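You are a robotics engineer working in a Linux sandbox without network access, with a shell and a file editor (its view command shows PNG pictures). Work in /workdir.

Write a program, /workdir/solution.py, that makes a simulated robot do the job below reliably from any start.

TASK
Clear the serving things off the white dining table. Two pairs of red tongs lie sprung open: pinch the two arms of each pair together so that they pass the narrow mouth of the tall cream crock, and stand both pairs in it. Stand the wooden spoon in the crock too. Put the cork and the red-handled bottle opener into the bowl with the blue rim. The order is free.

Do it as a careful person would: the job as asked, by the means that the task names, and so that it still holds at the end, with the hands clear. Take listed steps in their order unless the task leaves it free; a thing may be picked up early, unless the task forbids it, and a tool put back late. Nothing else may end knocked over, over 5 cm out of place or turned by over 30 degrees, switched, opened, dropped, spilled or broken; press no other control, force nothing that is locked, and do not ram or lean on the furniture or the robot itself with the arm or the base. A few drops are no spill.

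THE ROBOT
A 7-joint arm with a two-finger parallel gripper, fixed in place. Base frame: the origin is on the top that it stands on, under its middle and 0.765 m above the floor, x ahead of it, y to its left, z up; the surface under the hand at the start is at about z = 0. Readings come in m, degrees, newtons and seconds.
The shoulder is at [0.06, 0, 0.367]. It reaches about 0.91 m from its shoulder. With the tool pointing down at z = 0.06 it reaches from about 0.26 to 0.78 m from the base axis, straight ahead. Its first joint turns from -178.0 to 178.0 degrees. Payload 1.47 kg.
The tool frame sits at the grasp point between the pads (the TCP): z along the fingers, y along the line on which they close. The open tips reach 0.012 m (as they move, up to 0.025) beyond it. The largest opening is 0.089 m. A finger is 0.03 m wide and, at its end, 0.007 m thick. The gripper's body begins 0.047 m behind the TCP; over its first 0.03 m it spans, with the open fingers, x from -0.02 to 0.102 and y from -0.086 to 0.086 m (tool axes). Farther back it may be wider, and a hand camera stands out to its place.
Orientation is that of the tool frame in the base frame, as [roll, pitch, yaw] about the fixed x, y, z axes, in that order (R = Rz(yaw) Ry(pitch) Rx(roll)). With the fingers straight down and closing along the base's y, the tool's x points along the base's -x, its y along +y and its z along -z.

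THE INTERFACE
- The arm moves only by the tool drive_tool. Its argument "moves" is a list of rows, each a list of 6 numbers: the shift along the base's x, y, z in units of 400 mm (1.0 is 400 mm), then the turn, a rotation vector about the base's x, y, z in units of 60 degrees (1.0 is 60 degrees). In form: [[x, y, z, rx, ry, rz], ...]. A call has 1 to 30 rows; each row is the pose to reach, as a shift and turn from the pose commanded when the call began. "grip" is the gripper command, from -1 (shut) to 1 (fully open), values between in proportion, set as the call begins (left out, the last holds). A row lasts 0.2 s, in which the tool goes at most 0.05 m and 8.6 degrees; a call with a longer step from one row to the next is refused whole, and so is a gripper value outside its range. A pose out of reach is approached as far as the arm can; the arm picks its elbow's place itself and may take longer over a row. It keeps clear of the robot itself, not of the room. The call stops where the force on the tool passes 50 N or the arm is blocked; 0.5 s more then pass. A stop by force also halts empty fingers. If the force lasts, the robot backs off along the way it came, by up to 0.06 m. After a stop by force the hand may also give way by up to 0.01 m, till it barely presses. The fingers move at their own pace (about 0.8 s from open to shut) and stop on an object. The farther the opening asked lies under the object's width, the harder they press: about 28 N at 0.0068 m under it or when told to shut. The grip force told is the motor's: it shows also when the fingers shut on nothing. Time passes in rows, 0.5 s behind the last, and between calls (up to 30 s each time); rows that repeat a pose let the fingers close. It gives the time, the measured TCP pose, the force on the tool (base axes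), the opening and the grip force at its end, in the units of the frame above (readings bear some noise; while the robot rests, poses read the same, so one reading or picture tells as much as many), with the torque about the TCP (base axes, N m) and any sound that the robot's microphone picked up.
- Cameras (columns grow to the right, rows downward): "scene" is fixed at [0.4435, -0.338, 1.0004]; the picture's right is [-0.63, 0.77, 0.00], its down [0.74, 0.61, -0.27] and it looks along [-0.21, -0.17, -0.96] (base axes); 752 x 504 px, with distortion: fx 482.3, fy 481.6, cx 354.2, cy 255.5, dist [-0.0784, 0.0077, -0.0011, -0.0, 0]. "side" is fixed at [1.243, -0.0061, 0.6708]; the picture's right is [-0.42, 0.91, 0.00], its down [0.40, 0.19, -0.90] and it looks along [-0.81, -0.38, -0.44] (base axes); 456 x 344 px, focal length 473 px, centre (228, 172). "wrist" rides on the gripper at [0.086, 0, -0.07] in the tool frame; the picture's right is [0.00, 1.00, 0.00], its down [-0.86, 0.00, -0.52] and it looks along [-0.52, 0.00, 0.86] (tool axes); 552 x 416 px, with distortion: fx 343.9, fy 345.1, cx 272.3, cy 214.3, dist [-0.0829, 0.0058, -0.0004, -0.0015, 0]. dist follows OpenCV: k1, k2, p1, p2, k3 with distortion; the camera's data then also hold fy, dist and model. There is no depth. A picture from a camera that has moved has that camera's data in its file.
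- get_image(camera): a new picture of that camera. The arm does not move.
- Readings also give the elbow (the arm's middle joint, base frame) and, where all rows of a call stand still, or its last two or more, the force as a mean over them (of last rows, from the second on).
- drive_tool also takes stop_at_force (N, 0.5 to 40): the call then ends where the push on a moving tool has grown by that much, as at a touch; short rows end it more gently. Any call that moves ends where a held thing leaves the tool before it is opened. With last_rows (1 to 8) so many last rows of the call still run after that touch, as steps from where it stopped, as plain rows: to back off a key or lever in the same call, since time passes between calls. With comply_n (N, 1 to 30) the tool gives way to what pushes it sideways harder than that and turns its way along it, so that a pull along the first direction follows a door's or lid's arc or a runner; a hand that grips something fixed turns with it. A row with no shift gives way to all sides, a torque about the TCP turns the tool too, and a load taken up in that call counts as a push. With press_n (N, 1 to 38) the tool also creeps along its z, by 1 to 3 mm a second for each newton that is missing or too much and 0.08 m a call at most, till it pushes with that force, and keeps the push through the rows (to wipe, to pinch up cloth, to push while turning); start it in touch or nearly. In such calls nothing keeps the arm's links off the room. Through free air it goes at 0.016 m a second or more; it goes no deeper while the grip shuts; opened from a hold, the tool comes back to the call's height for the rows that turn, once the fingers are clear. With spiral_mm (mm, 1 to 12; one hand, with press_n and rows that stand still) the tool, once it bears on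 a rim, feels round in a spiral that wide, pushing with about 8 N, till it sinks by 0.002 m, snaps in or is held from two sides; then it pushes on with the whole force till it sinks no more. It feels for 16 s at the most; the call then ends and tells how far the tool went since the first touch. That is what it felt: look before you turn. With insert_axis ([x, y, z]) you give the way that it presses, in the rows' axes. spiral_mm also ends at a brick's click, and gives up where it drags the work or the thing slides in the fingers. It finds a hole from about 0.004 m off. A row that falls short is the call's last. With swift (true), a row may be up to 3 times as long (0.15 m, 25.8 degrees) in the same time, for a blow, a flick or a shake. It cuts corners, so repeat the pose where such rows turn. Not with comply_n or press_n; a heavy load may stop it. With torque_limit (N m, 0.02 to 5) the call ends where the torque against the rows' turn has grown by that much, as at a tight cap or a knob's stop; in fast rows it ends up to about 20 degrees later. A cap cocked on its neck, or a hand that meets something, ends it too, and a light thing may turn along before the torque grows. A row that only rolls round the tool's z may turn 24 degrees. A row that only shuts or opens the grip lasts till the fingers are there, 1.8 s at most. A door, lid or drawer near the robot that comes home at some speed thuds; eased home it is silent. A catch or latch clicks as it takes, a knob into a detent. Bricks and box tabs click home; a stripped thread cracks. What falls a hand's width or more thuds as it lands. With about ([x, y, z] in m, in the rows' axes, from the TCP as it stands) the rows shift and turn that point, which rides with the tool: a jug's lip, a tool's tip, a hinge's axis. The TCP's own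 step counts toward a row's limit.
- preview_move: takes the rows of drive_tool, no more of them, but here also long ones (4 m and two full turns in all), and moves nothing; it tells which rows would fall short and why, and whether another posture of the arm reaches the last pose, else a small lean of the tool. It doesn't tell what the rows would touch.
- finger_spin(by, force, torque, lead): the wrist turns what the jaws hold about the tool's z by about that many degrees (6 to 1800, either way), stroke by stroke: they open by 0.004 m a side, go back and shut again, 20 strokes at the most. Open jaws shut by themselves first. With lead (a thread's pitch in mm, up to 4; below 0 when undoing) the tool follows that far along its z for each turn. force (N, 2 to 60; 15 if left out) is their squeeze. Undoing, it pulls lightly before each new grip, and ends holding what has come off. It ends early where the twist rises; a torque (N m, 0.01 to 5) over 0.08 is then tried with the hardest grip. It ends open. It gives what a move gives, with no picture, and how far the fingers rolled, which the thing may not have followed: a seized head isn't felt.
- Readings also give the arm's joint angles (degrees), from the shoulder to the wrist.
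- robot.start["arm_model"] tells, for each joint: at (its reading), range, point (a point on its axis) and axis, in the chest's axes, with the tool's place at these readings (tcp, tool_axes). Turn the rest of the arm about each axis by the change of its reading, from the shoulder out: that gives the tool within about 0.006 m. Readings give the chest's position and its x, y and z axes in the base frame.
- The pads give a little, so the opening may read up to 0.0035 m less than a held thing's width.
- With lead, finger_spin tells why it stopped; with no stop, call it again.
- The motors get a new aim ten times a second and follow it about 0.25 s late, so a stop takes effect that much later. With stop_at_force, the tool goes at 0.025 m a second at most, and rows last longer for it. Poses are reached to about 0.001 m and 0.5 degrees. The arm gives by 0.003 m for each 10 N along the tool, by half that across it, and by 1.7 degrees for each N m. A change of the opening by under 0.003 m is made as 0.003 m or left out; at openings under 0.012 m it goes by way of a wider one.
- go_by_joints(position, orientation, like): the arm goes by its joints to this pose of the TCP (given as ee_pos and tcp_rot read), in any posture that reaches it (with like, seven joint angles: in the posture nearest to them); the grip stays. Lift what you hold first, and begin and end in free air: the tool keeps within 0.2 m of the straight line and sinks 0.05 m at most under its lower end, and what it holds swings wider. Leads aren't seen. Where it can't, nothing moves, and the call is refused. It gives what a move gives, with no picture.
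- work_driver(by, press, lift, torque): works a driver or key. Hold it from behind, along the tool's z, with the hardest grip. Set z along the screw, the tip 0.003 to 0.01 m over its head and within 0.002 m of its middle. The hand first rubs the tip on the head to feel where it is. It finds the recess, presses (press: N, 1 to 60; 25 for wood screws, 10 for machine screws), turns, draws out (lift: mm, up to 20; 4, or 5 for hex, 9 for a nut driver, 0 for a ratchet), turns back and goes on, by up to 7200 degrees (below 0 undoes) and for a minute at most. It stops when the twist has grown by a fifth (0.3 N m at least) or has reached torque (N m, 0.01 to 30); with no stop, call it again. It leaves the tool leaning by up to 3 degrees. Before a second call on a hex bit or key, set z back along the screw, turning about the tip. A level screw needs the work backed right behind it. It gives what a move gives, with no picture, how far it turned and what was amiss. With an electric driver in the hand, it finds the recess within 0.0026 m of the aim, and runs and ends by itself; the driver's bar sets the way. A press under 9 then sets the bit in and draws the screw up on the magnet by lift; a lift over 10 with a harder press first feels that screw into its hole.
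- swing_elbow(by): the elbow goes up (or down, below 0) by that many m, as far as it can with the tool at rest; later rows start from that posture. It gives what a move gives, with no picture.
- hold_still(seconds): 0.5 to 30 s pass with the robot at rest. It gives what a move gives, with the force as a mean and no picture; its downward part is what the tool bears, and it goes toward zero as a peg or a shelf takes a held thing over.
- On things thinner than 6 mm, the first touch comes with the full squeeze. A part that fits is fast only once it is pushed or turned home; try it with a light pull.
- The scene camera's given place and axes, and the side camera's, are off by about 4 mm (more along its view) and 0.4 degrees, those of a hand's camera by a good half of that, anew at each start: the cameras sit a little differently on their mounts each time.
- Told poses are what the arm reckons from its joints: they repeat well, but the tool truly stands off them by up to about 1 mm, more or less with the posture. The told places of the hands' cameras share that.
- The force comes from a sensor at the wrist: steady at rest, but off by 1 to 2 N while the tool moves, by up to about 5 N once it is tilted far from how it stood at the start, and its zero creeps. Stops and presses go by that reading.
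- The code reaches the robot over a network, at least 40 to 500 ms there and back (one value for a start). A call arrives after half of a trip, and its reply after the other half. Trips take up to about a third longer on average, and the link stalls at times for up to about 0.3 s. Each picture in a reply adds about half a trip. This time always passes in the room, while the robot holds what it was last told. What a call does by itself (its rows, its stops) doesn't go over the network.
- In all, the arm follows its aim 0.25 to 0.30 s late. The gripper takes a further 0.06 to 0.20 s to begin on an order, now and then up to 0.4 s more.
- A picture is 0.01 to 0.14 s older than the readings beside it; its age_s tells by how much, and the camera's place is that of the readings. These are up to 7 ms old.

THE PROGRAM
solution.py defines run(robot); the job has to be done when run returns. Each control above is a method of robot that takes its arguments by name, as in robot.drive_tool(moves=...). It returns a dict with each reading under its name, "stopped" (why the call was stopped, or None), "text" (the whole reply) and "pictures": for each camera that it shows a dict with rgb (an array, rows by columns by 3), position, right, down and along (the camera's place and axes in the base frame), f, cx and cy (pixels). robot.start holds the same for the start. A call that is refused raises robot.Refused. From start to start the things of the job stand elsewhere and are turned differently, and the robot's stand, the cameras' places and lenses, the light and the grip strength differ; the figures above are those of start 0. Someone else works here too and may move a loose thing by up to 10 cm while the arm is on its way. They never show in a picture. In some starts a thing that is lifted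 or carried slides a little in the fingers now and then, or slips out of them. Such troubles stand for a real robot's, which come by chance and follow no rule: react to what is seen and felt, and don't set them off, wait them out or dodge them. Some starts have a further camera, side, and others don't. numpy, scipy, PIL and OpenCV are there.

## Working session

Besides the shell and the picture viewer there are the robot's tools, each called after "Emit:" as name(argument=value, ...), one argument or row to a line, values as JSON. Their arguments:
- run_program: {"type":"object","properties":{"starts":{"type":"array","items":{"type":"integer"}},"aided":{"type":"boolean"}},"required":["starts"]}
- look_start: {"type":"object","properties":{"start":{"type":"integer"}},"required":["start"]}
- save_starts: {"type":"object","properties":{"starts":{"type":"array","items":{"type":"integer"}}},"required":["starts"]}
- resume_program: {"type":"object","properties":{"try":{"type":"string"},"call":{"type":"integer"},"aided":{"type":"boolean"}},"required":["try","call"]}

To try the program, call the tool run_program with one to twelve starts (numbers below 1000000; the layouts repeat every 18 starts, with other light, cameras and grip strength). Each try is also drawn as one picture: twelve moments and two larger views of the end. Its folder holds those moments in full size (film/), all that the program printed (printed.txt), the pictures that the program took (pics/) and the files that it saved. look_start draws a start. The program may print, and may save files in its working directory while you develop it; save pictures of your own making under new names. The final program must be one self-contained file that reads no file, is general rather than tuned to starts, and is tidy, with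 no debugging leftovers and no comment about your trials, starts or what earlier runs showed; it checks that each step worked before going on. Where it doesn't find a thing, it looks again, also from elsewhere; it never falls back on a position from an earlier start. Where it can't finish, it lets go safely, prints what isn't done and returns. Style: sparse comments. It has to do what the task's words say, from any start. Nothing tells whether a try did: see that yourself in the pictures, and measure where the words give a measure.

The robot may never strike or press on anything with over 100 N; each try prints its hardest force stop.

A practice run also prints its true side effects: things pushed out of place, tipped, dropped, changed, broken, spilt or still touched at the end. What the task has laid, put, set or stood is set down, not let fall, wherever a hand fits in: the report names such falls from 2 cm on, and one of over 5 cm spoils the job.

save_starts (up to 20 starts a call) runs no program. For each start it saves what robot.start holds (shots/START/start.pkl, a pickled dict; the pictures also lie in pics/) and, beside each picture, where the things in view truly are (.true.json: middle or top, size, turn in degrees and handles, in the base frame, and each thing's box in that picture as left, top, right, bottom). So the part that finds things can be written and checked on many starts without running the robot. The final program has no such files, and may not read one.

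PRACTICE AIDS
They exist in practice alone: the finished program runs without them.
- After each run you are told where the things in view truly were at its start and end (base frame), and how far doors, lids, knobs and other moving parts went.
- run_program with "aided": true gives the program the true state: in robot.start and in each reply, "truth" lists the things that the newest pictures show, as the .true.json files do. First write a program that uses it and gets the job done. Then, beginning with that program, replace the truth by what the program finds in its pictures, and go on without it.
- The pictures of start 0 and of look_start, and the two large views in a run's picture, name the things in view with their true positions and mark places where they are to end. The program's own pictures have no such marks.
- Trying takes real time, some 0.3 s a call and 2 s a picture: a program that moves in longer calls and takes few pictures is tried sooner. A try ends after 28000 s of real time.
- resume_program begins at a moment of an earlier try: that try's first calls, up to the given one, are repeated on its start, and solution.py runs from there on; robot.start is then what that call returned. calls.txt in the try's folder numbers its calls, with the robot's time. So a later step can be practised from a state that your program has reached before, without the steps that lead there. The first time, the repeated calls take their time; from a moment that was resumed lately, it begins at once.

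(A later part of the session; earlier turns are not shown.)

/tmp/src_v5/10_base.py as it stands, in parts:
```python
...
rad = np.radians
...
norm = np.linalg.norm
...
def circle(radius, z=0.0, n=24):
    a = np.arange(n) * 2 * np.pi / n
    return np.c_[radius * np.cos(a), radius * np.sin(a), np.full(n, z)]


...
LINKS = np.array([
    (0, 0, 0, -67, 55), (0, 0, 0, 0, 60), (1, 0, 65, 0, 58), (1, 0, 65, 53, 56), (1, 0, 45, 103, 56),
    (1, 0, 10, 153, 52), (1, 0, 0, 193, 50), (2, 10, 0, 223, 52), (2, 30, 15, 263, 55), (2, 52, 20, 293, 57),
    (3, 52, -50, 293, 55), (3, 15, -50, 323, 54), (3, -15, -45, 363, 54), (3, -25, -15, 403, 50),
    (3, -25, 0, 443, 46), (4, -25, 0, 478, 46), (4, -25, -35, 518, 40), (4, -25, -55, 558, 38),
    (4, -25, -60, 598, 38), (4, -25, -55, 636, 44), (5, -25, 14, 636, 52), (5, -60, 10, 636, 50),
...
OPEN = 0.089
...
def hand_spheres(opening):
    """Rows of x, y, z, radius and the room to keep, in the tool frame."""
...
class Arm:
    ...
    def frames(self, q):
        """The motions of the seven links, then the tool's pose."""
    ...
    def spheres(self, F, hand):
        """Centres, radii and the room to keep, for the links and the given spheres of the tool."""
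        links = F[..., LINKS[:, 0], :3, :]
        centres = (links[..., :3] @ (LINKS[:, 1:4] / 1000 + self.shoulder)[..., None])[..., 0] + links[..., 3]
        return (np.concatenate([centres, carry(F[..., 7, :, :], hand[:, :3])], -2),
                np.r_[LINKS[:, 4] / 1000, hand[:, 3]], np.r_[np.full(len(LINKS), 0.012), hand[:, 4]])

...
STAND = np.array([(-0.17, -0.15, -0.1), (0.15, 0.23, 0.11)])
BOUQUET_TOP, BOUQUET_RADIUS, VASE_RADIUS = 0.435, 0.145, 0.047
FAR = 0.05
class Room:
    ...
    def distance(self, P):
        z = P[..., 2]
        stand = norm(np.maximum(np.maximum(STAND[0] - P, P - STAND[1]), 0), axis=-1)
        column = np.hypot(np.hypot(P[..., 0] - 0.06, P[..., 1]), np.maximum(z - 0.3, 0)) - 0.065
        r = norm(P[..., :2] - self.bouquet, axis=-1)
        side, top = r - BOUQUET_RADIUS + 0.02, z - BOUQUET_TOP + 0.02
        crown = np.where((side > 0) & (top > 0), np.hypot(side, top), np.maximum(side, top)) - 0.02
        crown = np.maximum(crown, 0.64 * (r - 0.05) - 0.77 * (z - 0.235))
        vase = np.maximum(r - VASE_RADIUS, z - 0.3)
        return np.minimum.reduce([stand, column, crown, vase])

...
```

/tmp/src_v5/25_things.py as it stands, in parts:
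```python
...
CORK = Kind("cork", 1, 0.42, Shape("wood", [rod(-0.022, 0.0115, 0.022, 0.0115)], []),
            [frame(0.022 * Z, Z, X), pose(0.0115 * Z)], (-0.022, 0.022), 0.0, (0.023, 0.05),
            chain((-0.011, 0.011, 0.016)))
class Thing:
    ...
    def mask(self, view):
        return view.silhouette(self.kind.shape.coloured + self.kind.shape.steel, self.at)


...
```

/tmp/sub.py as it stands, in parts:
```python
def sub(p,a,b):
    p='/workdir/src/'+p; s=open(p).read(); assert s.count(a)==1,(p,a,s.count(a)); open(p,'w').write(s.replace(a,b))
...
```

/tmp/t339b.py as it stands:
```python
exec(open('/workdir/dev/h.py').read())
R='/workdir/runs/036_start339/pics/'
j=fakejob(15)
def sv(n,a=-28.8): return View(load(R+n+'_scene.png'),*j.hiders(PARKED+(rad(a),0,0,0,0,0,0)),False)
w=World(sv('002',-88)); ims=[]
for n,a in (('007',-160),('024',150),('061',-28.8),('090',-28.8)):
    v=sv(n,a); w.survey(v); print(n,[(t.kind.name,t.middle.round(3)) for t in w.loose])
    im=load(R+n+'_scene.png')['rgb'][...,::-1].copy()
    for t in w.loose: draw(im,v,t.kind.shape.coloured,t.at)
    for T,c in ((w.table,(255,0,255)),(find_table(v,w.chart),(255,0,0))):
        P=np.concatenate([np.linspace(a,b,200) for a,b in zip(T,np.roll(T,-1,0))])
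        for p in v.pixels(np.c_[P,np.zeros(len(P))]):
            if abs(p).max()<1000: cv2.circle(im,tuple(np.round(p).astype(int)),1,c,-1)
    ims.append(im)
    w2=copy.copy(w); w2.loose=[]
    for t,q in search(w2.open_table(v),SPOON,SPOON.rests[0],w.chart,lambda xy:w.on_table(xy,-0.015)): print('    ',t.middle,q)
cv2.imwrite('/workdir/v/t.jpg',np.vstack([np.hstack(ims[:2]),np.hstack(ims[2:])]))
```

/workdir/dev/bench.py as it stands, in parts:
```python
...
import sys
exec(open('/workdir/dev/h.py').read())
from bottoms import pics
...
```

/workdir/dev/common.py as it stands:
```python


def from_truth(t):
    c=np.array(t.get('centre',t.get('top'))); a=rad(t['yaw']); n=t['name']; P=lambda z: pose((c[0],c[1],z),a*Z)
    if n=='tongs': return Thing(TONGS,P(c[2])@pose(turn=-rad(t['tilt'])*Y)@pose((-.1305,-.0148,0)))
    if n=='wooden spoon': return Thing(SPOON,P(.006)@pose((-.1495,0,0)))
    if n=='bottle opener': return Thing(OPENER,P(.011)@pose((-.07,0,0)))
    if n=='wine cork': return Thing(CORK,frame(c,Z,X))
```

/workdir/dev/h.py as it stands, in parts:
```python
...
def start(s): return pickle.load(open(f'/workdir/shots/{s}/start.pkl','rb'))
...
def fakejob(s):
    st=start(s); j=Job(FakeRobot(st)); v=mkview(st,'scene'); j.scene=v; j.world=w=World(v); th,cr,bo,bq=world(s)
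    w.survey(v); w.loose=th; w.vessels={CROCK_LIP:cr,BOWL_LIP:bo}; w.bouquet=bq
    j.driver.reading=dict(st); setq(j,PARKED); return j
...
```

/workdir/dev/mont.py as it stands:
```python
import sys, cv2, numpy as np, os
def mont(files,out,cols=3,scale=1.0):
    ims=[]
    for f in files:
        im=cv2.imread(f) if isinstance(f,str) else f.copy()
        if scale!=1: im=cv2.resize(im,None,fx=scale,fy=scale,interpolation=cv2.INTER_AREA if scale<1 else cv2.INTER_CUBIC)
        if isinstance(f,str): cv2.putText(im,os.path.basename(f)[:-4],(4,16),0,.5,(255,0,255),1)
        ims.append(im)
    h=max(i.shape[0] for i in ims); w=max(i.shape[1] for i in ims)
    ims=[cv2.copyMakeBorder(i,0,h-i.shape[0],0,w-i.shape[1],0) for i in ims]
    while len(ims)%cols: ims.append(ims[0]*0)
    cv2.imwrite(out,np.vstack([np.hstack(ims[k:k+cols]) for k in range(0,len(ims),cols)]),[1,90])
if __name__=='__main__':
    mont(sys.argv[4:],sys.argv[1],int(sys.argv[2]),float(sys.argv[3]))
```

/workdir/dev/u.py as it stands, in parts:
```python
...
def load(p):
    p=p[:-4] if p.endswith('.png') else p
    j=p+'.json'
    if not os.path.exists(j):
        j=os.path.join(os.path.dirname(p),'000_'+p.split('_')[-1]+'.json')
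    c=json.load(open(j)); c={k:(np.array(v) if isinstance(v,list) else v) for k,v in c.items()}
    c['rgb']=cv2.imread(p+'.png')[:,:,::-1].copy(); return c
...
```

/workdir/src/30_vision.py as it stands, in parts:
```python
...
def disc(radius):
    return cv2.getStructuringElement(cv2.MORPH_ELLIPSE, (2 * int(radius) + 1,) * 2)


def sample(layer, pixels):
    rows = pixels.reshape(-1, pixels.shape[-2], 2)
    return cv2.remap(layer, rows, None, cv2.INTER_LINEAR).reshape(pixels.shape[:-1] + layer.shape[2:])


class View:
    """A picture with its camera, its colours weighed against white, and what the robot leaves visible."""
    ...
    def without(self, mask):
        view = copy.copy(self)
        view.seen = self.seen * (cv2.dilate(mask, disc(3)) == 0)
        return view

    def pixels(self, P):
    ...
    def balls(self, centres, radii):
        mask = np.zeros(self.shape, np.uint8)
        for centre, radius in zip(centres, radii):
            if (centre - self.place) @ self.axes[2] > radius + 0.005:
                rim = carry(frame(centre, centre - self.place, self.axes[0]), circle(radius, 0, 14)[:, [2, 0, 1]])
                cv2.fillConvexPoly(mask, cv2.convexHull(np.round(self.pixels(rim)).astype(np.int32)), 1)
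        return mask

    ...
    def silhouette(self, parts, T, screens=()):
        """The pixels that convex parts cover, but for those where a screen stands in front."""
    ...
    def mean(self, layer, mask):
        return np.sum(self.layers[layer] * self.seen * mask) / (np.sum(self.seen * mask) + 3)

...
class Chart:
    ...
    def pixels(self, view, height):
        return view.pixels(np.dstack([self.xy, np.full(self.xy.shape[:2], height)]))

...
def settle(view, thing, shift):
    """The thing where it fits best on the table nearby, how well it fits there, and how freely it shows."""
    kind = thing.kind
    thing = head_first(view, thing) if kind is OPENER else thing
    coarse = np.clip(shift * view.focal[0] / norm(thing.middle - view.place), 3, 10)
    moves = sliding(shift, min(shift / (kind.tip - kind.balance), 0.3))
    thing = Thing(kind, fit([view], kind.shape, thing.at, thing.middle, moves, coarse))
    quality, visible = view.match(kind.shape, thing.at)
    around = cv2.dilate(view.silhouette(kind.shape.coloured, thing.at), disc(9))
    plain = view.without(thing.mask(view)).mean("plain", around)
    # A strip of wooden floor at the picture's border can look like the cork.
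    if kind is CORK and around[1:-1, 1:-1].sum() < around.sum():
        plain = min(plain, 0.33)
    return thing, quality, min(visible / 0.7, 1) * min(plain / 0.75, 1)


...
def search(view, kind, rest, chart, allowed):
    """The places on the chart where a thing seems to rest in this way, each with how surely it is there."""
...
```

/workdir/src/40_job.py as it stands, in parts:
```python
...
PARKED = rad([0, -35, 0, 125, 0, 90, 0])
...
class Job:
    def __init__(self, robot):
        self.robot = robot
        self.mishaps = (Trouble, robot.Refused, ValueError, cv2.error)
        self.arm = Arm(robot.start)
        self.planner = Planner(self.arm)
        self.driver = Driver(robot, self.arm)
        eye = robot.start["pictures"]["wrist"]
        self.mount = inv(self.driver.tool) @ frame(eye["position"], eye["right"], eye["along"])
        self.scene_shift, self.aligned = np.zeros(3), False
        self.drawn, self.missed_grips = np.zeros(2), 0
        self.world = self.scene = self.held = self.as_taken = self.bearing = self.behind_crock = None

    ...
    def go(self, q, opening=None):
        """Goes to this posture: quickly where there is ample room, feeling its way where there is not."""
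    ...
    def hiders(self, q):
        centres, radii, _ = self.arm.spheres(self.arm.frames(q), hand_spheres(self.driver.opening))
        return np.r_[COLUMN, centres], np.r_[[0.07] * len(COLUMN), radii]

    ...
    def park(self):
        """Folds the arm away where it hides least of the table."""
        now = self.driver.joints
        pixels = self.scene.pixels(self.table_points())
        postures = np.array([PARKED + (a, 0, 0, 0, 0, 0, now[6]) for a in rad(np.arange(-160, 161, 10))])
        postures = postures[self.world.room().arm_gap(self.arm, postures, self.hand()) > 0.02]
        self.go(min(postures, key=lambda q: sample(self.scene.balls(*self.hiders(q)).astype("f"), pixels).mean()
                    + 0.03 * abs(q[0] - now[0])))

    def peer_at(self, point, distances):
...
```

View /workdir/v/t.jpg

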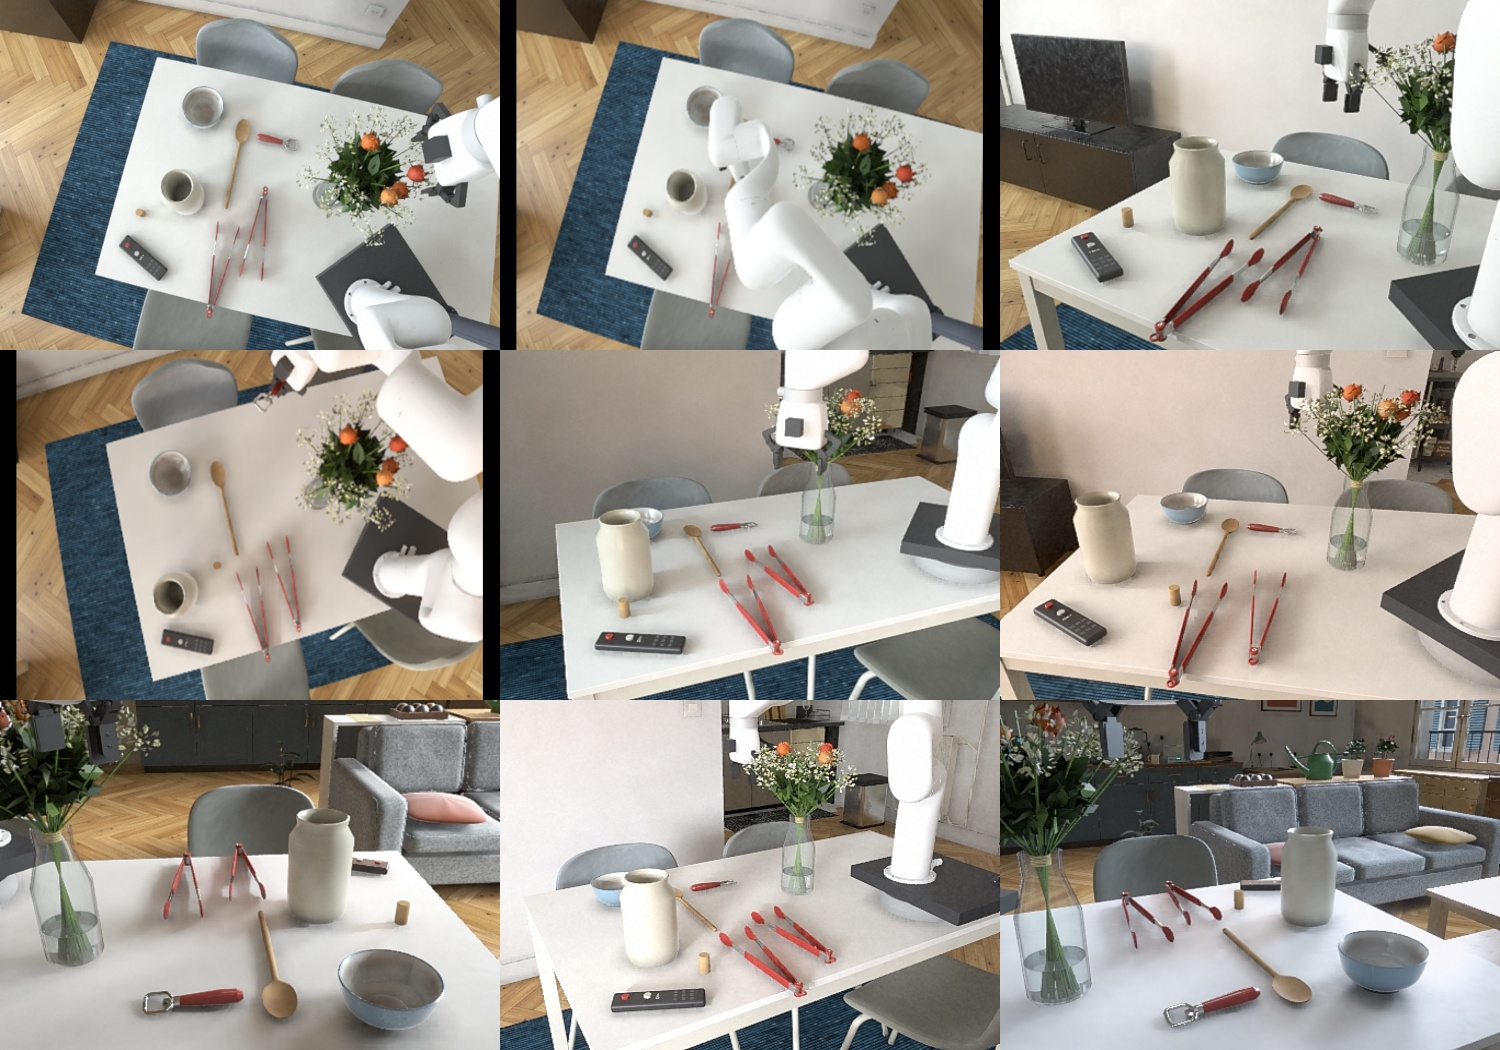

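```bash
cd /workdir && cat > /tmp/post.py <<'E'
exec(open('/workdir/dev/h.py').read())
j=fakejob(15)
def ray(v,uv,z):
    from scipy.optimize import least_squares
    return least_squares(lambda xy:v.pixels(np.r_[xy,z]).astype(float)-uv,[0,0],diff_step=None,x_scale=1,jac=lambda xy:np.array([(v.pixels(np.r_[xy+d,z]).astype(float)-v.pixels(np.r_[xy-d,z]))/.004 for d in .002*np.eye(2)]).T).x
f='/workdir/runs/036_start339/pics/007_scene.png'; p=load(f); v=View(p,np.zeros((0,3)),np.zeros(0),False)
print(v.place)
for uv in ((675,462),(745,492)):
    print(uv,[(z,ray(v,np.array(uv,float),z).round(3)) for z in (.11,.2,.3,.4)])
# pictures of other starts in which the place behind the column is in view
ims=[]; seen=set()
for d in sorted(glob.glob('/workdir/runs/03[0-6]_start*')):
    s=int(d.split('start')[-1])
    fs=sorted(glob.glob(d+'/pics/*_scene.png'))
    if not fs: continue
    p=load(fs[0]); v=View(p,np.zeros((0,3)),np.zeros(0),False)
    px=v.pixels(np.array([(-.12,.16,.11),(-.12,.16,.3)]))
    if (px>15).all() and (px<(740,495)).all() and len(ims)<12:
        im=np.median([load(f)['rgb'] for f in fs],0).astype('uint8')[...,::-1].copy()
        im=np.clip(255*(im/255.)**.7,0,255).astype('uint8')
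        for z in np.arange(.11,.7,.05): cv2.circle(im,tuple(np.round(v.pixels(np.array([-.12,.16,z]))).astype(int)),2,(0,255,0),-1)
        c=np.clip(px.mean(0).astype(int),(150,120),(602,384)); im=im[c[1]-120:c[1]+120,c[0]-150:c[0]+150].copy(); cv2.putText(im,str(s),(5,20),0,.6,(0,255,255),2); ims.append(im)
print(len(ims)); ims+=[ims[0]*0]*(-len(ims)%4)
cv2.imwrite('/workdir/v/t.jpg',np.vstack([np.hstack(ims[i:i+4]) for i in range(0,len(ims),4)]))
E
python3 /tmp/post.py
```

```text
[ 0.2882 -0.3268  1.0214]
(675, 462) [(0.11, array([-0.109,  0.17 ])), (0.2, array([-0.069,  0.121])), (0.3, array([-0.026,  0.067])), (0.4, array([0.018, 0.012]))]
(745, 492) [(0.11, array([-0.193,  0.297])), (0.2, array([-0.145,  0.236])), (0.3, array([-0.092,  0.167])), (0.4, array([-0.04 ,  0.099]))]
9
```

View /workdir/v/t.jpg

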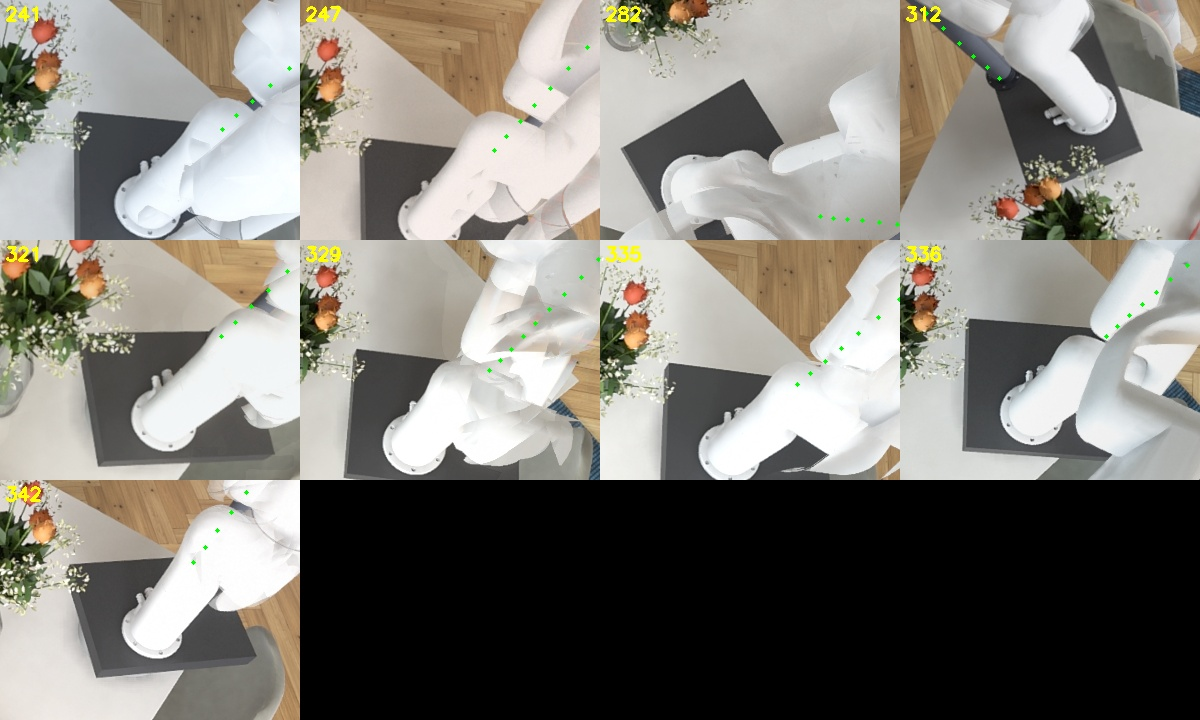

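```bash
cd /workdir && grep -c REFUSED runs/0[23]*/log.txt | grep -v ':0' | tr '\n' ' '; echo; grep -h -A2 REFUSED runs/0[23]*/log.txt | sed 's/  */ /g' | cut -c1-150 | head -24; cat > /tmp/post2.py <<'E'
exec(open('/workdir/dev/h.py').read())
c=[]
for f in glob.glob('/workdir/runs/0[123]*_start*/pics/000_s*.png')+glob.glob('/workdir/shots/*/pics/000_s*.png'):
    J=json.load(open(f[:-3]+'json')); J['rgb']=np.full((8,8,3),200,'uint8'); v=View(J,np.zeros((0,3)),np.zeros(0),False)
    W,H=2*J['cx'],2*J['cy']; zs=np.arange(.11,1.2,.02)
    px=v.pixels(np.c_[np.full(len(zs),-.12),np.full(len(zs),.16),zs]); ok=(px>0).all(1)&(px<(W,H)).all(1)
    if ok.any(): c.append((zs[ok].max(),f))
c.sort(reverse=True); ims=[]; seen=set()
for z,f in c:
    s=f.split('start')[-1].split('/')[0]
    if s in seen or len(ims)==3: continue
    seen.add(s); print(z,f); p=load(f); v=View(p,np.zeros((0,3)),np.zeros(0),False); im=np.clip(255*(p['rgb'][...,::-1]/255.)**.7,0,255).astype('uint8').copy()
    for z in np.arange(.1,1.2,.1): u=tuple(np.round(v.pixels(np.array([-.12,.16,z]))).astype(int)); cv2.circle(im,u,2,(0,255,0),-1); cv2.putText(im,'%.1f'%z,u,0,.4,(0,0,255),1)
    ims.append(cv2.resize(im,(520,370)))
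cv2.imwrite('/workdir/v/t.jpg',np.hstack(ims))
E
python3 /tmp/post2.py
```

```text
runs/022_start40/log.txt:1 runs/022_start47/log.txt:1 runs/022_start51/log.txt:228 runs/022_start56/log.txt:1 runs/022_start93/log.txt:1 runs/024_start32/log.txt:1 runs/024_start51/log.txt:1 runs/024_start69/log.txt:4 runs/024_start74/log.txt:1 runs/024_start75/log.txt:1 runs/026_start201/log.txt:1 runs/026_start204/log.txt:1 runs/026_start221/log.txt:1 runs/027_start115/log.txt:5 runs/027_start116/log.txt:1 runs/029_start129/log.txt:2 runs/029_start132/log.txt:1 runs/029_start134/log.txt:1 runs/029_start136/log.txt:1 runs/029_start143/log.txt:1 runs/030_start242/log.txt:1 runs/030_start245/log.txt:1 runs/030_start246/log.txt:4 runs/031_start255/log.txt:1 runs/031_start256/log.txt:2 runs/031_start257/log.txt:1 runs/031_start267/log.txt:1 runs/031_start268/log.txt:1 runs/032_start272/log.txt:1 runs/032_start276/log.txt:1 runs/032_start285/log.txt:5 
 174.2 c83 REFUSED go_by_joints it found no way there; nothing moved
 176.8 c85 -> go [-65. -10. 11. 141. 48. -25. -35.] off[ 2. 0. -2. -0. 1. -1. -1.] 
 176.8 c86 pic 21 wrist
--
 163.0 c80 REFUSED go_by_joints it found no way there; nothing moved
 165.5 c82 -> go [-65. -6. 12. 137. 41. -23. -31.] off[ 7. 0. -6. -1. 4. -0. -4.] 
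 165.5 c83 pic 21 wrist
--
 428.9 c201 REFUSED go_by_joints it found no way there; nothing moved
 431.5 c203 REFUSED go_by_joints it found no way there; nothing moved
 433.0 c205 REFUSED go_by_joints it found no way there; nothing moved
 434.2 c207 REFUSED go_by_joints it found no way there; nothing moved
 434.2 c208 REFUSED go_by_joints it found no way there; nothing moved
 434.2 c209 REFUSED go_by_joints it found no way there; nothing moved
 436.2 c211 REFUSED go_by_joints it found no way there; nothing moved
 437.5 c213 REFUSED go_by_joints it found no way there; nothing moved
 437.5 c214 REFUSED go_by_joints it found no way there; nothing moved
 439.0 c216 REFUSED go_by_joints it found no way there; nothing moved
 440.2 c218 REFUSED go_by_joints it found no way there; nothing moved
 440.2 c219 REFUSED go_by_joints it found no way there; nothing moved
 440.2 c220 REFUSED go_by_joints it found no way there; nothing moved
 442.1 c222 REFUSED go_by_joints it found no way there; nothing moved
 443.4 c224 REFUSED go_by_joints it found no way there; nothing moved
 443.4 c225 REFUSED go_by_joints it found no way there; nothing moved
0.5700000000000001 /workdir/runs/030_start246/pics/000_side.png
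0.5100000000000001 /workdir/runs/025_start223/pics/000_side.png
0.4700000000000001 /workdir/runs/036_start338/pics/000_side.png
```

View /workdir/v/t.jpg

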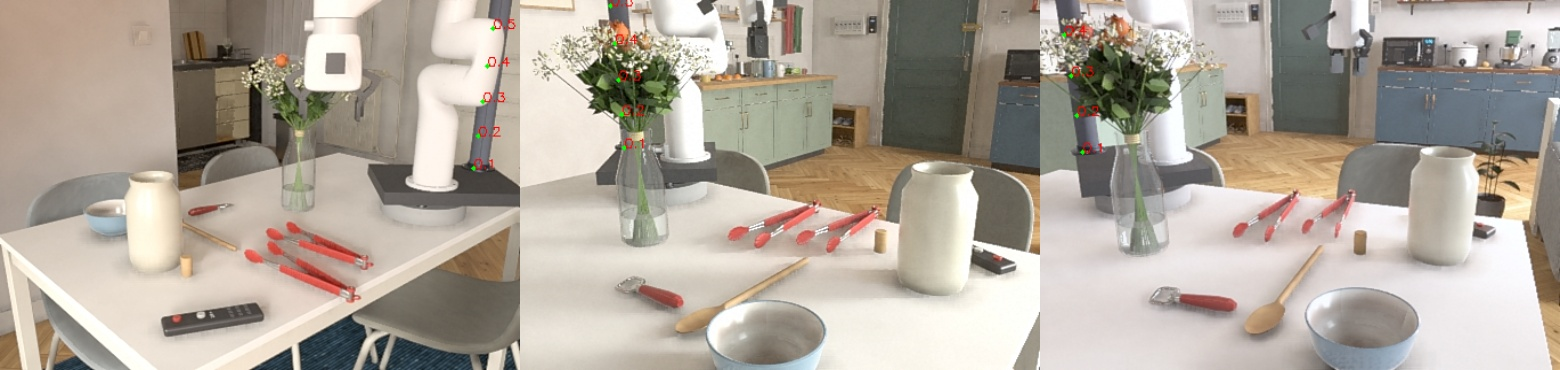

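```bash
cd /workdir && cat > /tmp/post3.py <<'E'
exec(open('/workdir/dev/h.py').read())
import re
arm=Arm(start(0)); Q=[]
for f in glob.glob('/workdir/runs/0[23]*/log.txt'):
    for l in open(f):
        m=re.search(r'-> (go|swing) \[(.*?)\] off\[(.*?)\]',l)
        if m: Q.append(np.fromstring(m[2],sep=' ')+np.fromstring(m[3],sep=' '))
Q=np.array(Q); print(len(Q))
def gaps(Q,xy=(-.12,.17)):
    c,r,_=arm.spheres(arm.frames(rad(np.array(Q,float))),hand_spheres(OPEN))
    g=norm(c[...,:2]-xy,axis=-1)-r; k=g.argmin(-1); return g.min(-1),k,np.take_along_axis(c[...,2],k[...,None],-1)[...,0]
g,k,z=gaps(Q); o=np.argsort(g)
print(np.percentile(g,[0,1,5,10,25,50]))
for i in o[:8]: print(Q[i],g[i].round(3),k[i],z[i].round(2))
print('probe')
for name,q in (('stuck',[106.8,60.6,65.1,95.9,-69.1,92.4,-8.9]),('c78',[101.6,45.2,49.4,98.9,-55.6,85,-9]),('ref',[110,37,49,103,-52,92,-9]),('ref',[108,55,61,98,-65,92,-9]),('ref',[107,55,61,98,-65,92,-9]),('ref',[105,37,49,103,-52,92,-9]),('ok',[106,55,61,98,-65,92,-9]),('ok',[103,56,62,97,-66,92,-9]),('ok',[100,51,59,99,-62,92,-9]),('ok',[93,41,52,102,-55,92,-9])):
    print(name,q,[x.round(3) for x in gaps([q])])
print('parked'); print([(a,float(gaps([np.degrees(PARKED)+(a,0,0,0,0,0,0)])[0][0].round(3))) for a in range(-160,161,10)])
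print(LINKS[:14])
E
python3 /tmp/post3.py
```

```text
2274
[0.0169 0.0559 0.0606 0.0644 0.0725 0.1672]
[-55. -42. -20. 122.  -1.  82.  42.] 0.017 10 0.61
[-57. -41. -18. 125.  -2.  90. -63.] 0.02 10 0.61
[-60. -39.  -7. 150. -67.  23.  72.] 0.035 10 0.62
[-60. -39.  -7. 150. -67.  23.  72.] 0.035 10 0.62
[-60. -39.  -7. 150. -67.  23.  72.] 0.035 10 0.62
[-60. -39.  -7. 150. -67.  23.  72.] 0.035 10 0.62
[-30. -37.  21. 151. -11.  88. 137.] 0.043 9 0.63
[-67. -35. -12. 150. -65.   7.  59.] 0.046 10 0.63
probe
stuck [106.8, 60.6, 65.1, 95.9, -69.1, 92.4, -8.9] [array([0.023]), array([9]), array([0.508])]
c78 [101.6, 45.2, 49.4, 98.9, -55.6, 85, -9] [array([0.034]), array([9]), array([0.56])]
ref [110, 37, 49, 103, -52, 92, -9] [array([0.009]), array([9]), array([0.59])]
ref [108, 55, 61, 98, -65, 92, -9] [array([0.012]), array([9]), array([0.529])]
ref [107, 55, 61, 98, -65, 92, -9] [array([0.016]), array([9]), array([0.529])]
ref [105, 37, 49, 103, -52, 92, -9] [array([0.023]), array([9]), array([0.59])]
ok [106, 55, 61, 98, -65, 92, -9] [array([0.021]), array([9]), array([0.529])]
ok [103, 56, 62, 97, -66, 92, -9] [array([0.034]), array([9]), array([0.525])]
ok [100, 51, 59, 99, -62, 92, -9] [array([0.042]), array([9]), array([0.544])]
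ok [93, 41, 52, 102, -55, 92, -9] [array([0.063]), array([9]), array([0.578])]
parked
[(-160, 0.131), (-150, 0.157), (-140, 0.164), (-130, 0.152), (-120, 0.141), (-110, 0.123), (-100, 0.102), (-90, 0.083), (-80, 0.067), (-70, 0.059), (-60, 0.059), (-50, 0.068), (-40, 0.065), (-30, 0.064), (-20, 0.071), (-10, 0.085), (0, 0.103), (10, 0.121), (20, 0.12), (30, 0.121), (40, 0.125), (50, 0.125), (60, 0.127), (70, 0.132), (80, 0.139), (90, 0.121), (100, 0.083), (110, 0.045), (120, 0.008), (130, -0.03), (140, -0.025), (150, -0.021), (160, 0.0)]
[[  0   0   0 -67  55]
 [  0   0   0   0  60]
 [  1   0  65   0  58]
 [  1   0  65  53  56]
 [  1   0  45 103  56]
 [  1   0  10 153  52]
 [  1   0   0 193  50]
 [  2  10   0 223  52]
 [  2  30  15 263  55]
 [  2  52  20 293  57]
 [  3  52 -50 293  55]
 [  3  15 -50 323  54]
 [  3 -15 -45 363  54]
 [  3 -25 -15 403  50]]
```

```bash
cd /workdir && rm -rf /tmp/src_v6 && cp -r src /tmp/src_v6 && python3 - <<'E'
exec(open('/tmp/sub.py').read())
sub('30_vision.py','''    around = cv2.dilate(view.silhouette(kind.shape.coloured, thing.at), disc(9))
    plain = view.without(thing.mask(view)).mean("plain", around)
    # A strip of wooden floor at the picture's border can look like the cork.
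    if kind is CORK and around[1:-1, 1:-1].sum() < around.sum():
        plain = min(plain, 0.33)
''','''    inside = np.pad(view.silhouette(kind.shape.coloured, thing.at), 9)
    around = cv2.dilate(inside, disc(9)) - inside
    # A strip of wooden floor along the picture's border can look like the spoon or the cork.
    framed = around[9:-9, 9:-9].sum() / max(around.sum(), 1) if kind.shape.colour == "wood" else 1
    plain = view.without(thing.mask(view)).mean("plain", around[9:-9, 9:-9]) * framed ** 3
''')
sub('10_base.py','''BOUQUET_TOP, BOUQUET_RADIUS''','''POST, POST_RADIUS = (-0.12, 0.17), 0.02
BOUQUET_TOP, BOUQUET_RADIUS''')
sub('10_base.py','''        r = norm(P[..., :2] - self.bouquet, axis=-1)
''','''        post = norm(P[..., :2] - POST, axis=-1) - POST_RADIUS
        r = norm(P[..., :2] - self.bouquet, axis=-1)
''')
sub('10_base.py','[stand, column, crown, vase]','[stand, column, post, crown, vase]')
sub('40_job.py','''        self.go(min(postures, key=lambda q: sample(self.scene.balls(*self.hiders(q)).astype("f"), pixels).mean()
                    + 0.03 * abs(q[0] - now[0])))
''','''
        def price(q):
            hidden = sample(self.scene.balls(*self.hiders(q)).astype("f"), pixels).mean()
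            return hidden + 0.03 * abs(q[0] - now[0]) + sum(abs(q[0] - a) < rad(45) for a in self.failed_parks)

        q = min(postures, key=price)
        self.failed_parks.append(q[0])
        self.go(q)
        self.failed_parks = []
''')
sub('40_job.py','''        self.drawn, self.missed_grips = np.zeros(2), 0
''','''        self.drawn, self.missed_grips, self.failed_parks = np.zeros(2), 0, []
''')
E
python3 /tmp/t313c.py | awk '{print $NF}' | tr '\n' ' '; python3 /tmp/t339b.py | tail -5
```

```text
0.9999999999999999 0.9999999999999999 1.0 1.0 0.9999999999999999 0.9999999999999999 0.9999999999999998 0.9999999999999998 0.9999999999999998 0.9999999999999998 0.9999999999999999 0.9999999999999999 0.9999999999999999 0.9999999999999999 0.9999999999999999 0.9999999999999999 090 [('tongs', array([ 0.203, -0.327,  0.015])), ('tongs', array([ 0.373, -0.292,  0.015])), ('wooden spoon', array([ 0.14 , -0.555,  0.006]))]
     [ 0.141 -0.554  0.006] 0.71457887
     [-0.4216  0.1671  0.006 ] 0.1387008202019132
     [-0.4022  0.1869  0.006 ] 0.16819088062666446
     [ 0.1399 -0.5551  0.006 ] 0.71719915
```

Emit:
save_starts(
  starts=[1000,1001,1002,1003,1004,1005,1006,1007,1008,1009,1010,1011,1012,1013,1014,1015,1016,1017,1018,1019],
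)

```text
shots/1000: start.pkl, pics/000_scene.true.json, pics/000_wrist.true.json, pics/000_side.true.json
shots/1001: start.pkl, pics/000_scene.true.json, pics/000_wrist.true.json, pics/000_side.true.json
shots/1002: start.pkl, pics/000_scene.true.json, pics/000_wrist.true.json, pics/000_side.true.json
shots/1003: start.pkl, pics/000_scene.true.json, pics/000_wrist.true.json, pics/000_side.true.json
shots/1004: start.pkl, pics/000_scene.true.json, pics/000_wrist.true.json, pics/000_side.true.json
shots/1005: start.pkl, pics/000_scene.true.json, pics/000_wrist.true.json, pics/000_side.true.json
shots/1006: start.pkl, pics/000_scene.true.json, pics/000_wrist.true.json, pics/000_side.true.json
shots/1007: start.pkl, pics/000_scene.true.json, pics/000_wrist.true.json, pics/000_side.true.json
shots/1008: start.pkl, pics/000_scene.true.json, pics/000_wrist.true.json, pics/000_side.true.json
shots/1009: start.pkl, pics/000_scene.true.json, pics/000_wrist.true.json, pics/000_side.true.json
shots/1010: start.pkl, pics/000_scene.true.json, pics/000_wrist.true.json, pics/000_side.true.json
shots/1011: start.pkl, pics/000_scene.true.json, pics/000_wrist.true.json, pics/000_side.true.json
shots/1012: start.pkl, pics/000_scene.true.json, pics/000_wrist.true.json, pics/000_side.true.json
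shots/1013: start.pkl, pics/000_scene.true.json, pics/000_wrist.true.json, pics/000_side.true.json
shots/1014: start.pkl, pics/000_scene.true.json, pics/000_wrist.true.json, pics/000_side.true.json
shots/1015: start.pkl, pics/000_scene.true.json, pics/000_wrist.true.json, pics/000_side.true.json
shots/1016: start.pkl, pics/000_scene.true.json, pics/000_wrist.true.json, pics/000_side.true.json
shots/1017: start.pkl, pics/000_scene.true.json, pics/000_wrist.true.json, pics/000_side.true.json
shots/1018: start.pkl, pics/000_scene.true.json, pics/000_wrist.true.json, pics/000_side.true.json
shots/1019: start.pkl, pics/000_scene.true.json, pics/000_wrist.true.json, pics/000_side.true.json
```

Emit:
save_starts(
  starts=[1020,1021,1022,1023,1024,1025,1026,1027,1028,1029,1030,1031,1032,1033,1034,1035,1036,1037,1038,1039],
)

```text
shots/1020: start.pkl, pics/000_scene.true.json, pics/000_wrist.true.json, pics/000_side.true.json
shots/1021: start.pkl, pics/000_scene.true.json, pics/000_wrist.true.json, pics/000_side.true.json
shots/1022: start.pkl, pics/000_scene.true.json, pics/000_wrist.true.json, pics/000_side.true.json
shots/1023: start.pkl, pics/000_scene.true.json, pics/000_wrist.true.json, pics/000_side.true.json
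shots/1024: start.pkl, pics/000_scene.true.json, pics/000_wrist.true.json, pics/000_side.true.json
shots/1025: start.pkl, pics/000_scene.true.json, pics/000_wrist.true.json, pics/000_side.true.json
shots/1026: start.pkl, pics/000_scene.true.json, pics/000_wrist.true.json, pics/000_side.true.json
shots/1027: start.pkl, pics/000_scene.true.json, pics/000_wrist.true.json, pics/000_side.true.json
shots/1028: start.pkl, pics/000_scene.true.json, pics/000_wrist.true.json, pics/000_side.true.json
shots/1029: start.pkl, pics/000_scene.true.json, pics/000_wrist.true.json, pics/000_side.true.json
shots/1030: start.pkl, pics/000_scene.true.json, pics/000_wrist.true.json, pics/000_side.true.json
shots/1031: start.pkl, pics/000_scene.true.json, pics/000_wrist.true.json, pics/000_side.true.json
shots/1032: start.pkl, pics/000_scene.true.json, pics/000_wrist.true.json, pics/000_side.true.json
shots/1033: start.pkl, pics/000_scene.true.json, pics/000_wrist.true.json, pics/000_side.true.json
shots/1034: start.pkl, pics/000_scene.true.json, pics/000_wrist.true.json, pics/000_side.true.json
start 1035: the simulator could not run this start; take another
shots/1036: start.pkl, pics/000_scene.true.json, pics/000_wrist.true.json, pics/000_side.true.json
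shots/1037: start.pkl, pics/000_scene.true.json, pics/000_wrist.true.json, pics/000_side.true.json
shots/1038: start.pkl, pics/000_scene.true.json, pics/000_wrist.true.json, pics/000_side.true.json
shots/1039: start.pkl, pics/000_scene.true.json, pics/000_wrist.true.json, pics/000_side.true.json
```

Emit:
save_starts(
  starts=[1040,1041,1042,1043,1044,1045,1046,1047,1048,1049,1050,1051,1052,1053,1054,1055,1056,1057,1058,1059],
)

```text
shots/1040: start.pkl, pics/000_scene.true.json, pics/000_wrist.true.json, pics/000_side.true.json
start 1041: the simulator could not run this start; take another
shots/1042: start.pkl, pics/000_scene.true.json, pics/000_wrist.true.json, pics/000_side.true.json
shots/1043: start.pkl, pics/000_scene.true.json, pics/000_wrist.true.json, pics/000_side.true.json
shots/1044: start.pkl, pics/000_scene.true.json, pics/000_wrist.true.json, pics/000_side.true.json
start 1045: the simulator could not run this start; take another
shots/1046: start.pkl, pics/000_scene.true.json, pics/000_wrist.true.json, pics/000_side.true.json
shots/1047: start.pkl, pics/000_scene.true.json, pics/000_wrist.true.json, pics/000_side.true.json
shots/1048: start.pkl, pics/000_scene.true.json, pics/000_wrist.true.json, pics/000_side.true.json
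shots/1049: start.pkl, pics/000_scene.true.json, pics/000_wrist.true.json, pics/000_side.true.json
shots/1050: start.pkl, pics/000_scene.true.json, pics/000_wrist.true.json, pics/000_side.true.json
shots/1051: start.pkl, pics/000_scene.true.json, pics/000_wrist.true.json, pics/000_side.true.json
shots/1052: start.pkl, pics/000_scene.true.json, pics/000_wrist.true.json, pics/000_side.true.json
shots/1053: start.pkl, pics/000_scene.true.json, pics/000_wrist.true.json, pics/000_side.true.json
shots/1054: start.pkl, pics/000_scene.true.json, pics/000_wrist.true.json, pics/000_side.true.json
shots/1055: start.pkl, pics/000_scene.true.json, pics/000_wrist.true.json, pics/000_side.true.json
shots/1056: start.pkl, pics/000_scene.true.json, pics/000_wrist.true.json, pics/000_side.true.json
shots/1057: start.pkl, pics/000_scene.true.json, pics/000_wrist.true.json, pics/000_side.true.json
shots/1058: start.pkl, pics/000_scene.true.json, pics/000_wrist.true.json, pics/000_side.true.json
shots/1059: start.pkl, pics/000_scene.true.json, pics/000_wrist.true.json, pics/000_side.true.json
```

Emit:
save_starts(
  starts=[1060,1061,1062,1063,1064,1065,1066,1067,1068,1069,1070,1071,1072,1073,1074,1075,1076,1077,1078,1079],
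)

```text
shots/1060: start.pkl, pics/000_scene.true.json, pics/000_wrist.true.json, pics/000_side.true.json
shots/1061: start.pkl, pics/000_scene.true.json, pics/000_wrist.true.json, pics/000_side.true.json
shots/1062: start.pkl, pics/000_scene.true.json, pics/000_wrist.true.json, pics/000_side.true.json
shots/1063: start.pkl, pics/000_scene.true.json, pics/000_wrist.true.json, pics/000_side.true.json
shots/1064: start.pkl, pics/000_scene.true.json, pics/000_wrist.true.json, pics/000_side.true.json
shots/1065: start.pkl, pics/000_scene.true.json, pics/000_wrist.true.json, pics/000_side.true.json
shots/1066: start.pkl, pics/000_scene.true.json, pics/000_wrist.true.json, pics/000_side.true.json
shots/1067: start.pkl, pics/000_scene.true.json, pics/000_wrist.true.json, pics/000_side.true.json
shots/1068: start.pkl, pics/000_scene.true.json, pics/000_wrist.true.json, pics/000_side.true.json
shots/1069: start.pkl, pics/000_scene.true.json, pics/000_wrist.true.json, pics/000_side.true.json
shots/1070: start.pkl, pics/000_scene.true.json, pics/000_wrist.true.json, pics/000_side.true.json
shots/1071: start.pkl, pics/000_scene.true.json, pics/000_wrist.true.json, pics/000_side.true.json
shots/1072: start.pkl, pics/000_scene.true.json, pics/000_wrist.true.json, pics/000_side.true.json
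start 1073: the simulator could not run this start; take another
shots/1074: start.pkl, pics/000_scene.true.json, pics/000_wrist.true.json, pics/000_side.true.json
shots/1075: start.pkl, pics/000_scene.true.json, pics/000_wrist.true.json, pics/000_side.true.json
shots/1076: start.pkl, pics/000_scene.true.json, pics/000_wrist.true.json, pics/000_side.true.json
shots/1077: start.pkl, pics/000_scene.true.json, pics/000_wrist.true.json, pics/000_side.true.json
shots/1078: start.pkl, pics/000_scene.true.json, pics/000_wrist.true.json, pics/000_side.true.json
shots/1079: start.pkl, pics/000_scene.true.json, pics/000_wrist.true.json, pics/000_side.true.json
```

Emit:
save_starts(
  starts=[1080,1081,1082,1083,1084,1085,1086,1087,1088,1089,1090,1091,1092,1093,1094,1095,1096,1097,1098,1099],
)

```text
shots/1080: start.pkl, pics/000_scene.true.json, pics/000_wrist.true.json, pics/000_side.true.json
shots/1081: start.pkl, pics/000_scene.true.json, pics/000_wrist.true.json, pics/000_side.true.json
shots/1082: start.pkl, pics/000_scene.true.json, pics/000_wrist.true.json, pics/000_side.true.json
shots/1083: start.pkl, pics/000_scene.true.json, pics/000_wrist.true.json, pics/000_side.true.json
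shots/1084: start.pkl, pics/000_scene.true.json, pics/000_wrist.true.json, pics/000_side.true.json
shots/1085: start.pkl, pics/000_scene.true.json, pics/000_wrist.true.json, pics/000_side.true.json
shots/1086: start.pkl, pics/000_scene.true.json, pics/000_wrist.true.json, pics/000_side.true.json
shots/1087: start.pkl, pics/000_scene.true.json, pics/000_wrist.true.json, pics/000_side.true.json
shots/1088: start.pkl, pics/000_scene.true.json, pics/000_wrist.true.json, pics/000_side.true.json
shots/1089: start.pkl, pics/000_scene.true.json, pics/000_wrist.true.json, pics/000_side.true.json
shots/1090: start.pkl, pics/000_scene.true.json, pics/000_wrist.true.json, pics/000_side.true.json
shots/1091: start.pkl, pics/000_scene.true.json, pics/000_wrist.true.json, pics/000_side.true.json
shots/1092: start.pkl, pics/000_scene.true.json, pics/000_wrist.true.json, pics/000_side.true.json
shots/1093: start.pkl, pics/000_scene.true.json, pics/000_wrist.true.json, pics/000_side.true.json
shots/1094: start.pkl, pics/000_scene.true.json, pics/000_wrist.true.json, pics/000_side.true.json
shots/1095: start.pkl, pics/000_scene.true.json, pics/000_wrist.true.json, pics/000_side.true.json
shots/1096: start.pkl, pics/000_scene.true.json, pics/000_wrist.true.json, pics/000_side.true.json
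shots/1097: start.pkl, pics/000_scene.true.json, pics/000_wrist.true.json, pics/000_side.true.json
shots/1098: start.pkl, pics/000_scene.true.json, pics/000_wrist.true.json, pics/000_side.true.json
shots/1099: start.pkl, pics/000_scene.true.json, pics/000_wrist.true.json, pics/000_side.true.json
```

Emit:
save_starts(
  starts=[1100,1101,1102,1103,1104,1105,1106,1107,1108,1109,1110,1111,1112,1113,1114,1115,1116,1117,1118,1119],
)

```text
shots/1100: start.pkl, pics/000_scene.true.json, pics/000_wrist.true.json, pics/000_side.true.json
shots/1101: start.pkl, pics/000_scene.true.json, pics/000_wrist.true.json, pics/000_side.true.json
shots/1102: start.pkl, pics/000_scene.true.json, pics/000_wrist.true.json, pics/000_side.true.json
shots/1103: start.pkl, pics/000_scene.true.json, pics/000_wrist.true.json, pics/000_side.true.json
shots/1104: start.pkl, pics/000_scene.true.json, pics/000_wrist.true.json, pics/000_side.true.json
shots/1105: start.pkl, pics/000_scene.true.json, pics/000_wrist.true.json, pics/000_side.true.json
start 1106: the simulator could not run this start; take another
shots/1107: start.pkl, pics/000_scene.true.json, pics/000_wrist.true.json, pics/000_side.true.json
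shots/1108: start.pkl, pics/000_scene.true.json, pics/000_wrist.true.json, pics/000_side.true.json
shots/1109: start.pkl, pics/000_scene.true.json, pics/000_wrist.true.json, pics/000_side.true.json
shots/1110: start.pkl, pics/000_scene.true.json, pics/000_wrist.true.json, pics/000_side.true.json
shots/1111: start.pkl, pics/000_scene.true.json, pics/000_wrist.true.json, pics/000_side.true.json
shots/1112: start.pkl, pics/000_scene.true.json, pics/000_wrist.true.json, pics/000_side.true.json
shots/1113: start.pkl, pics/000_scene.true.json, pics/000_wrist.true.json, pics/000_side.true.json
shots/1114: start.pkl, pics/000_scene.true.json, pics/000_wrist.true.json, pics/000_side.true.json
shots/1115: start.pkl, pics/000_scene.true.json, pics/000_wrist.true.json, pics/000_side.true.json
shots/1116: start.pkl, pics/000_scene.true.json, pics/000_wrist.true.json, pics/000_side.true.json
shots/1117: start.pkl, pics/000_scene.true.json, pics/000_wrist.true.json, pics/000_side.true.json
shots/1118: start.pkl, pics/000_scene.true.json, pics/000_wrist.true.json, pics/000_side.true.json
shots/1119: start.pkl, pics/000_scene.true.json, pics/000_wrist.true.json, pics/000_side.true.json
```

```bash
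cd /workdir && nproc && cat > /tmp/expo2.py <<'E'
import cv2,glob,numpy as np
rows=[]
fs={int(f.split('start')[-1].split('/')[0]):f for f in sorted(glob.glob('/workdir/runs/0[0-3][0-9]_start*/pics/000_wrist.png')) if '/runs/03'+'7' not in f}
fs.update({int(f.split('/')[3]):f for f in glob.glob('/workdir/shots/*/pics/000_wrist.png')})
for s,f in fs.items():
    im=cv2.imread(f); sc=cv2.imread(f.replace('wrist','scene'))
    if sc is None: continue
    g=im[330:400,:,1]; fin=np.median(np.r_[g[:,20:70].ravel(),g[:,-70:-20].ravel()])
    rows.append((fin,s,(im.min(2)>=250).mean(),(sc.min(2)>=250).mean(),np.percentile(sc[...,1],75)))
rows.sort(reverse=True); print(len(rows))
for r in rows[:8]+rows[-3:]: print('finger %d start %d clip %.2f scene clip %.2f p75 %d'%r)
print(sorted([(round(r[3],2),r[1]) for r in rows])[-6:], sorted([(r[4],r[1]) for r in rows])[:4])
cv2.imwrite('/workdir/v/t.jpg',np.hstack([cv2.resize(cv2.imread(fs[r[1]]),(300,226)) for r in rows[:5]]))
E
python3 /tmp/expo2.py
```

```text
2
246
finger 222 start 338 clip 0.38 scene clip 0.04 p75 206
finger 193 start 1093 clip 0.05 scene clip 0.01 p75 187
finger 155 start 201 clip 0.03 scene clip 0.01 p75 186
finger 145 start 129 clip 0.00 scene clip 0.00 p75 185
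finger 127 start 3 clip 0.00 scene clip 0.01 p75 170
finger 120 start 1061 clip 0.03 scene clip 0.01 p75 183
finger 117 start 17 clip 0.25 scene clip 0.00 p75 186
finger 115 start 125 clip 0.03 scene clip 0.00 p75 157
finger 30 start 309 clip 0.00 scene clip 0.00 p75 203
finger 29 start 1076 clip 0.00 scene clip 0.04 p75 214
finger 29 start 320 clip 0.00 scene clip 0.00 p75 194
[(np.float64(0.18), 60), (np.float64(0.19), 140), (np.float64(0.2), 1095), (np.float64(0.21), 1030), (np.float64(0.24), 246), (np.float64(0.26), 34)] [(np.float64(152.0), 1025), (np.float64(154.0), 1002), (np.float64(155.0), 33), (np.float64(155.0), 111)]
```

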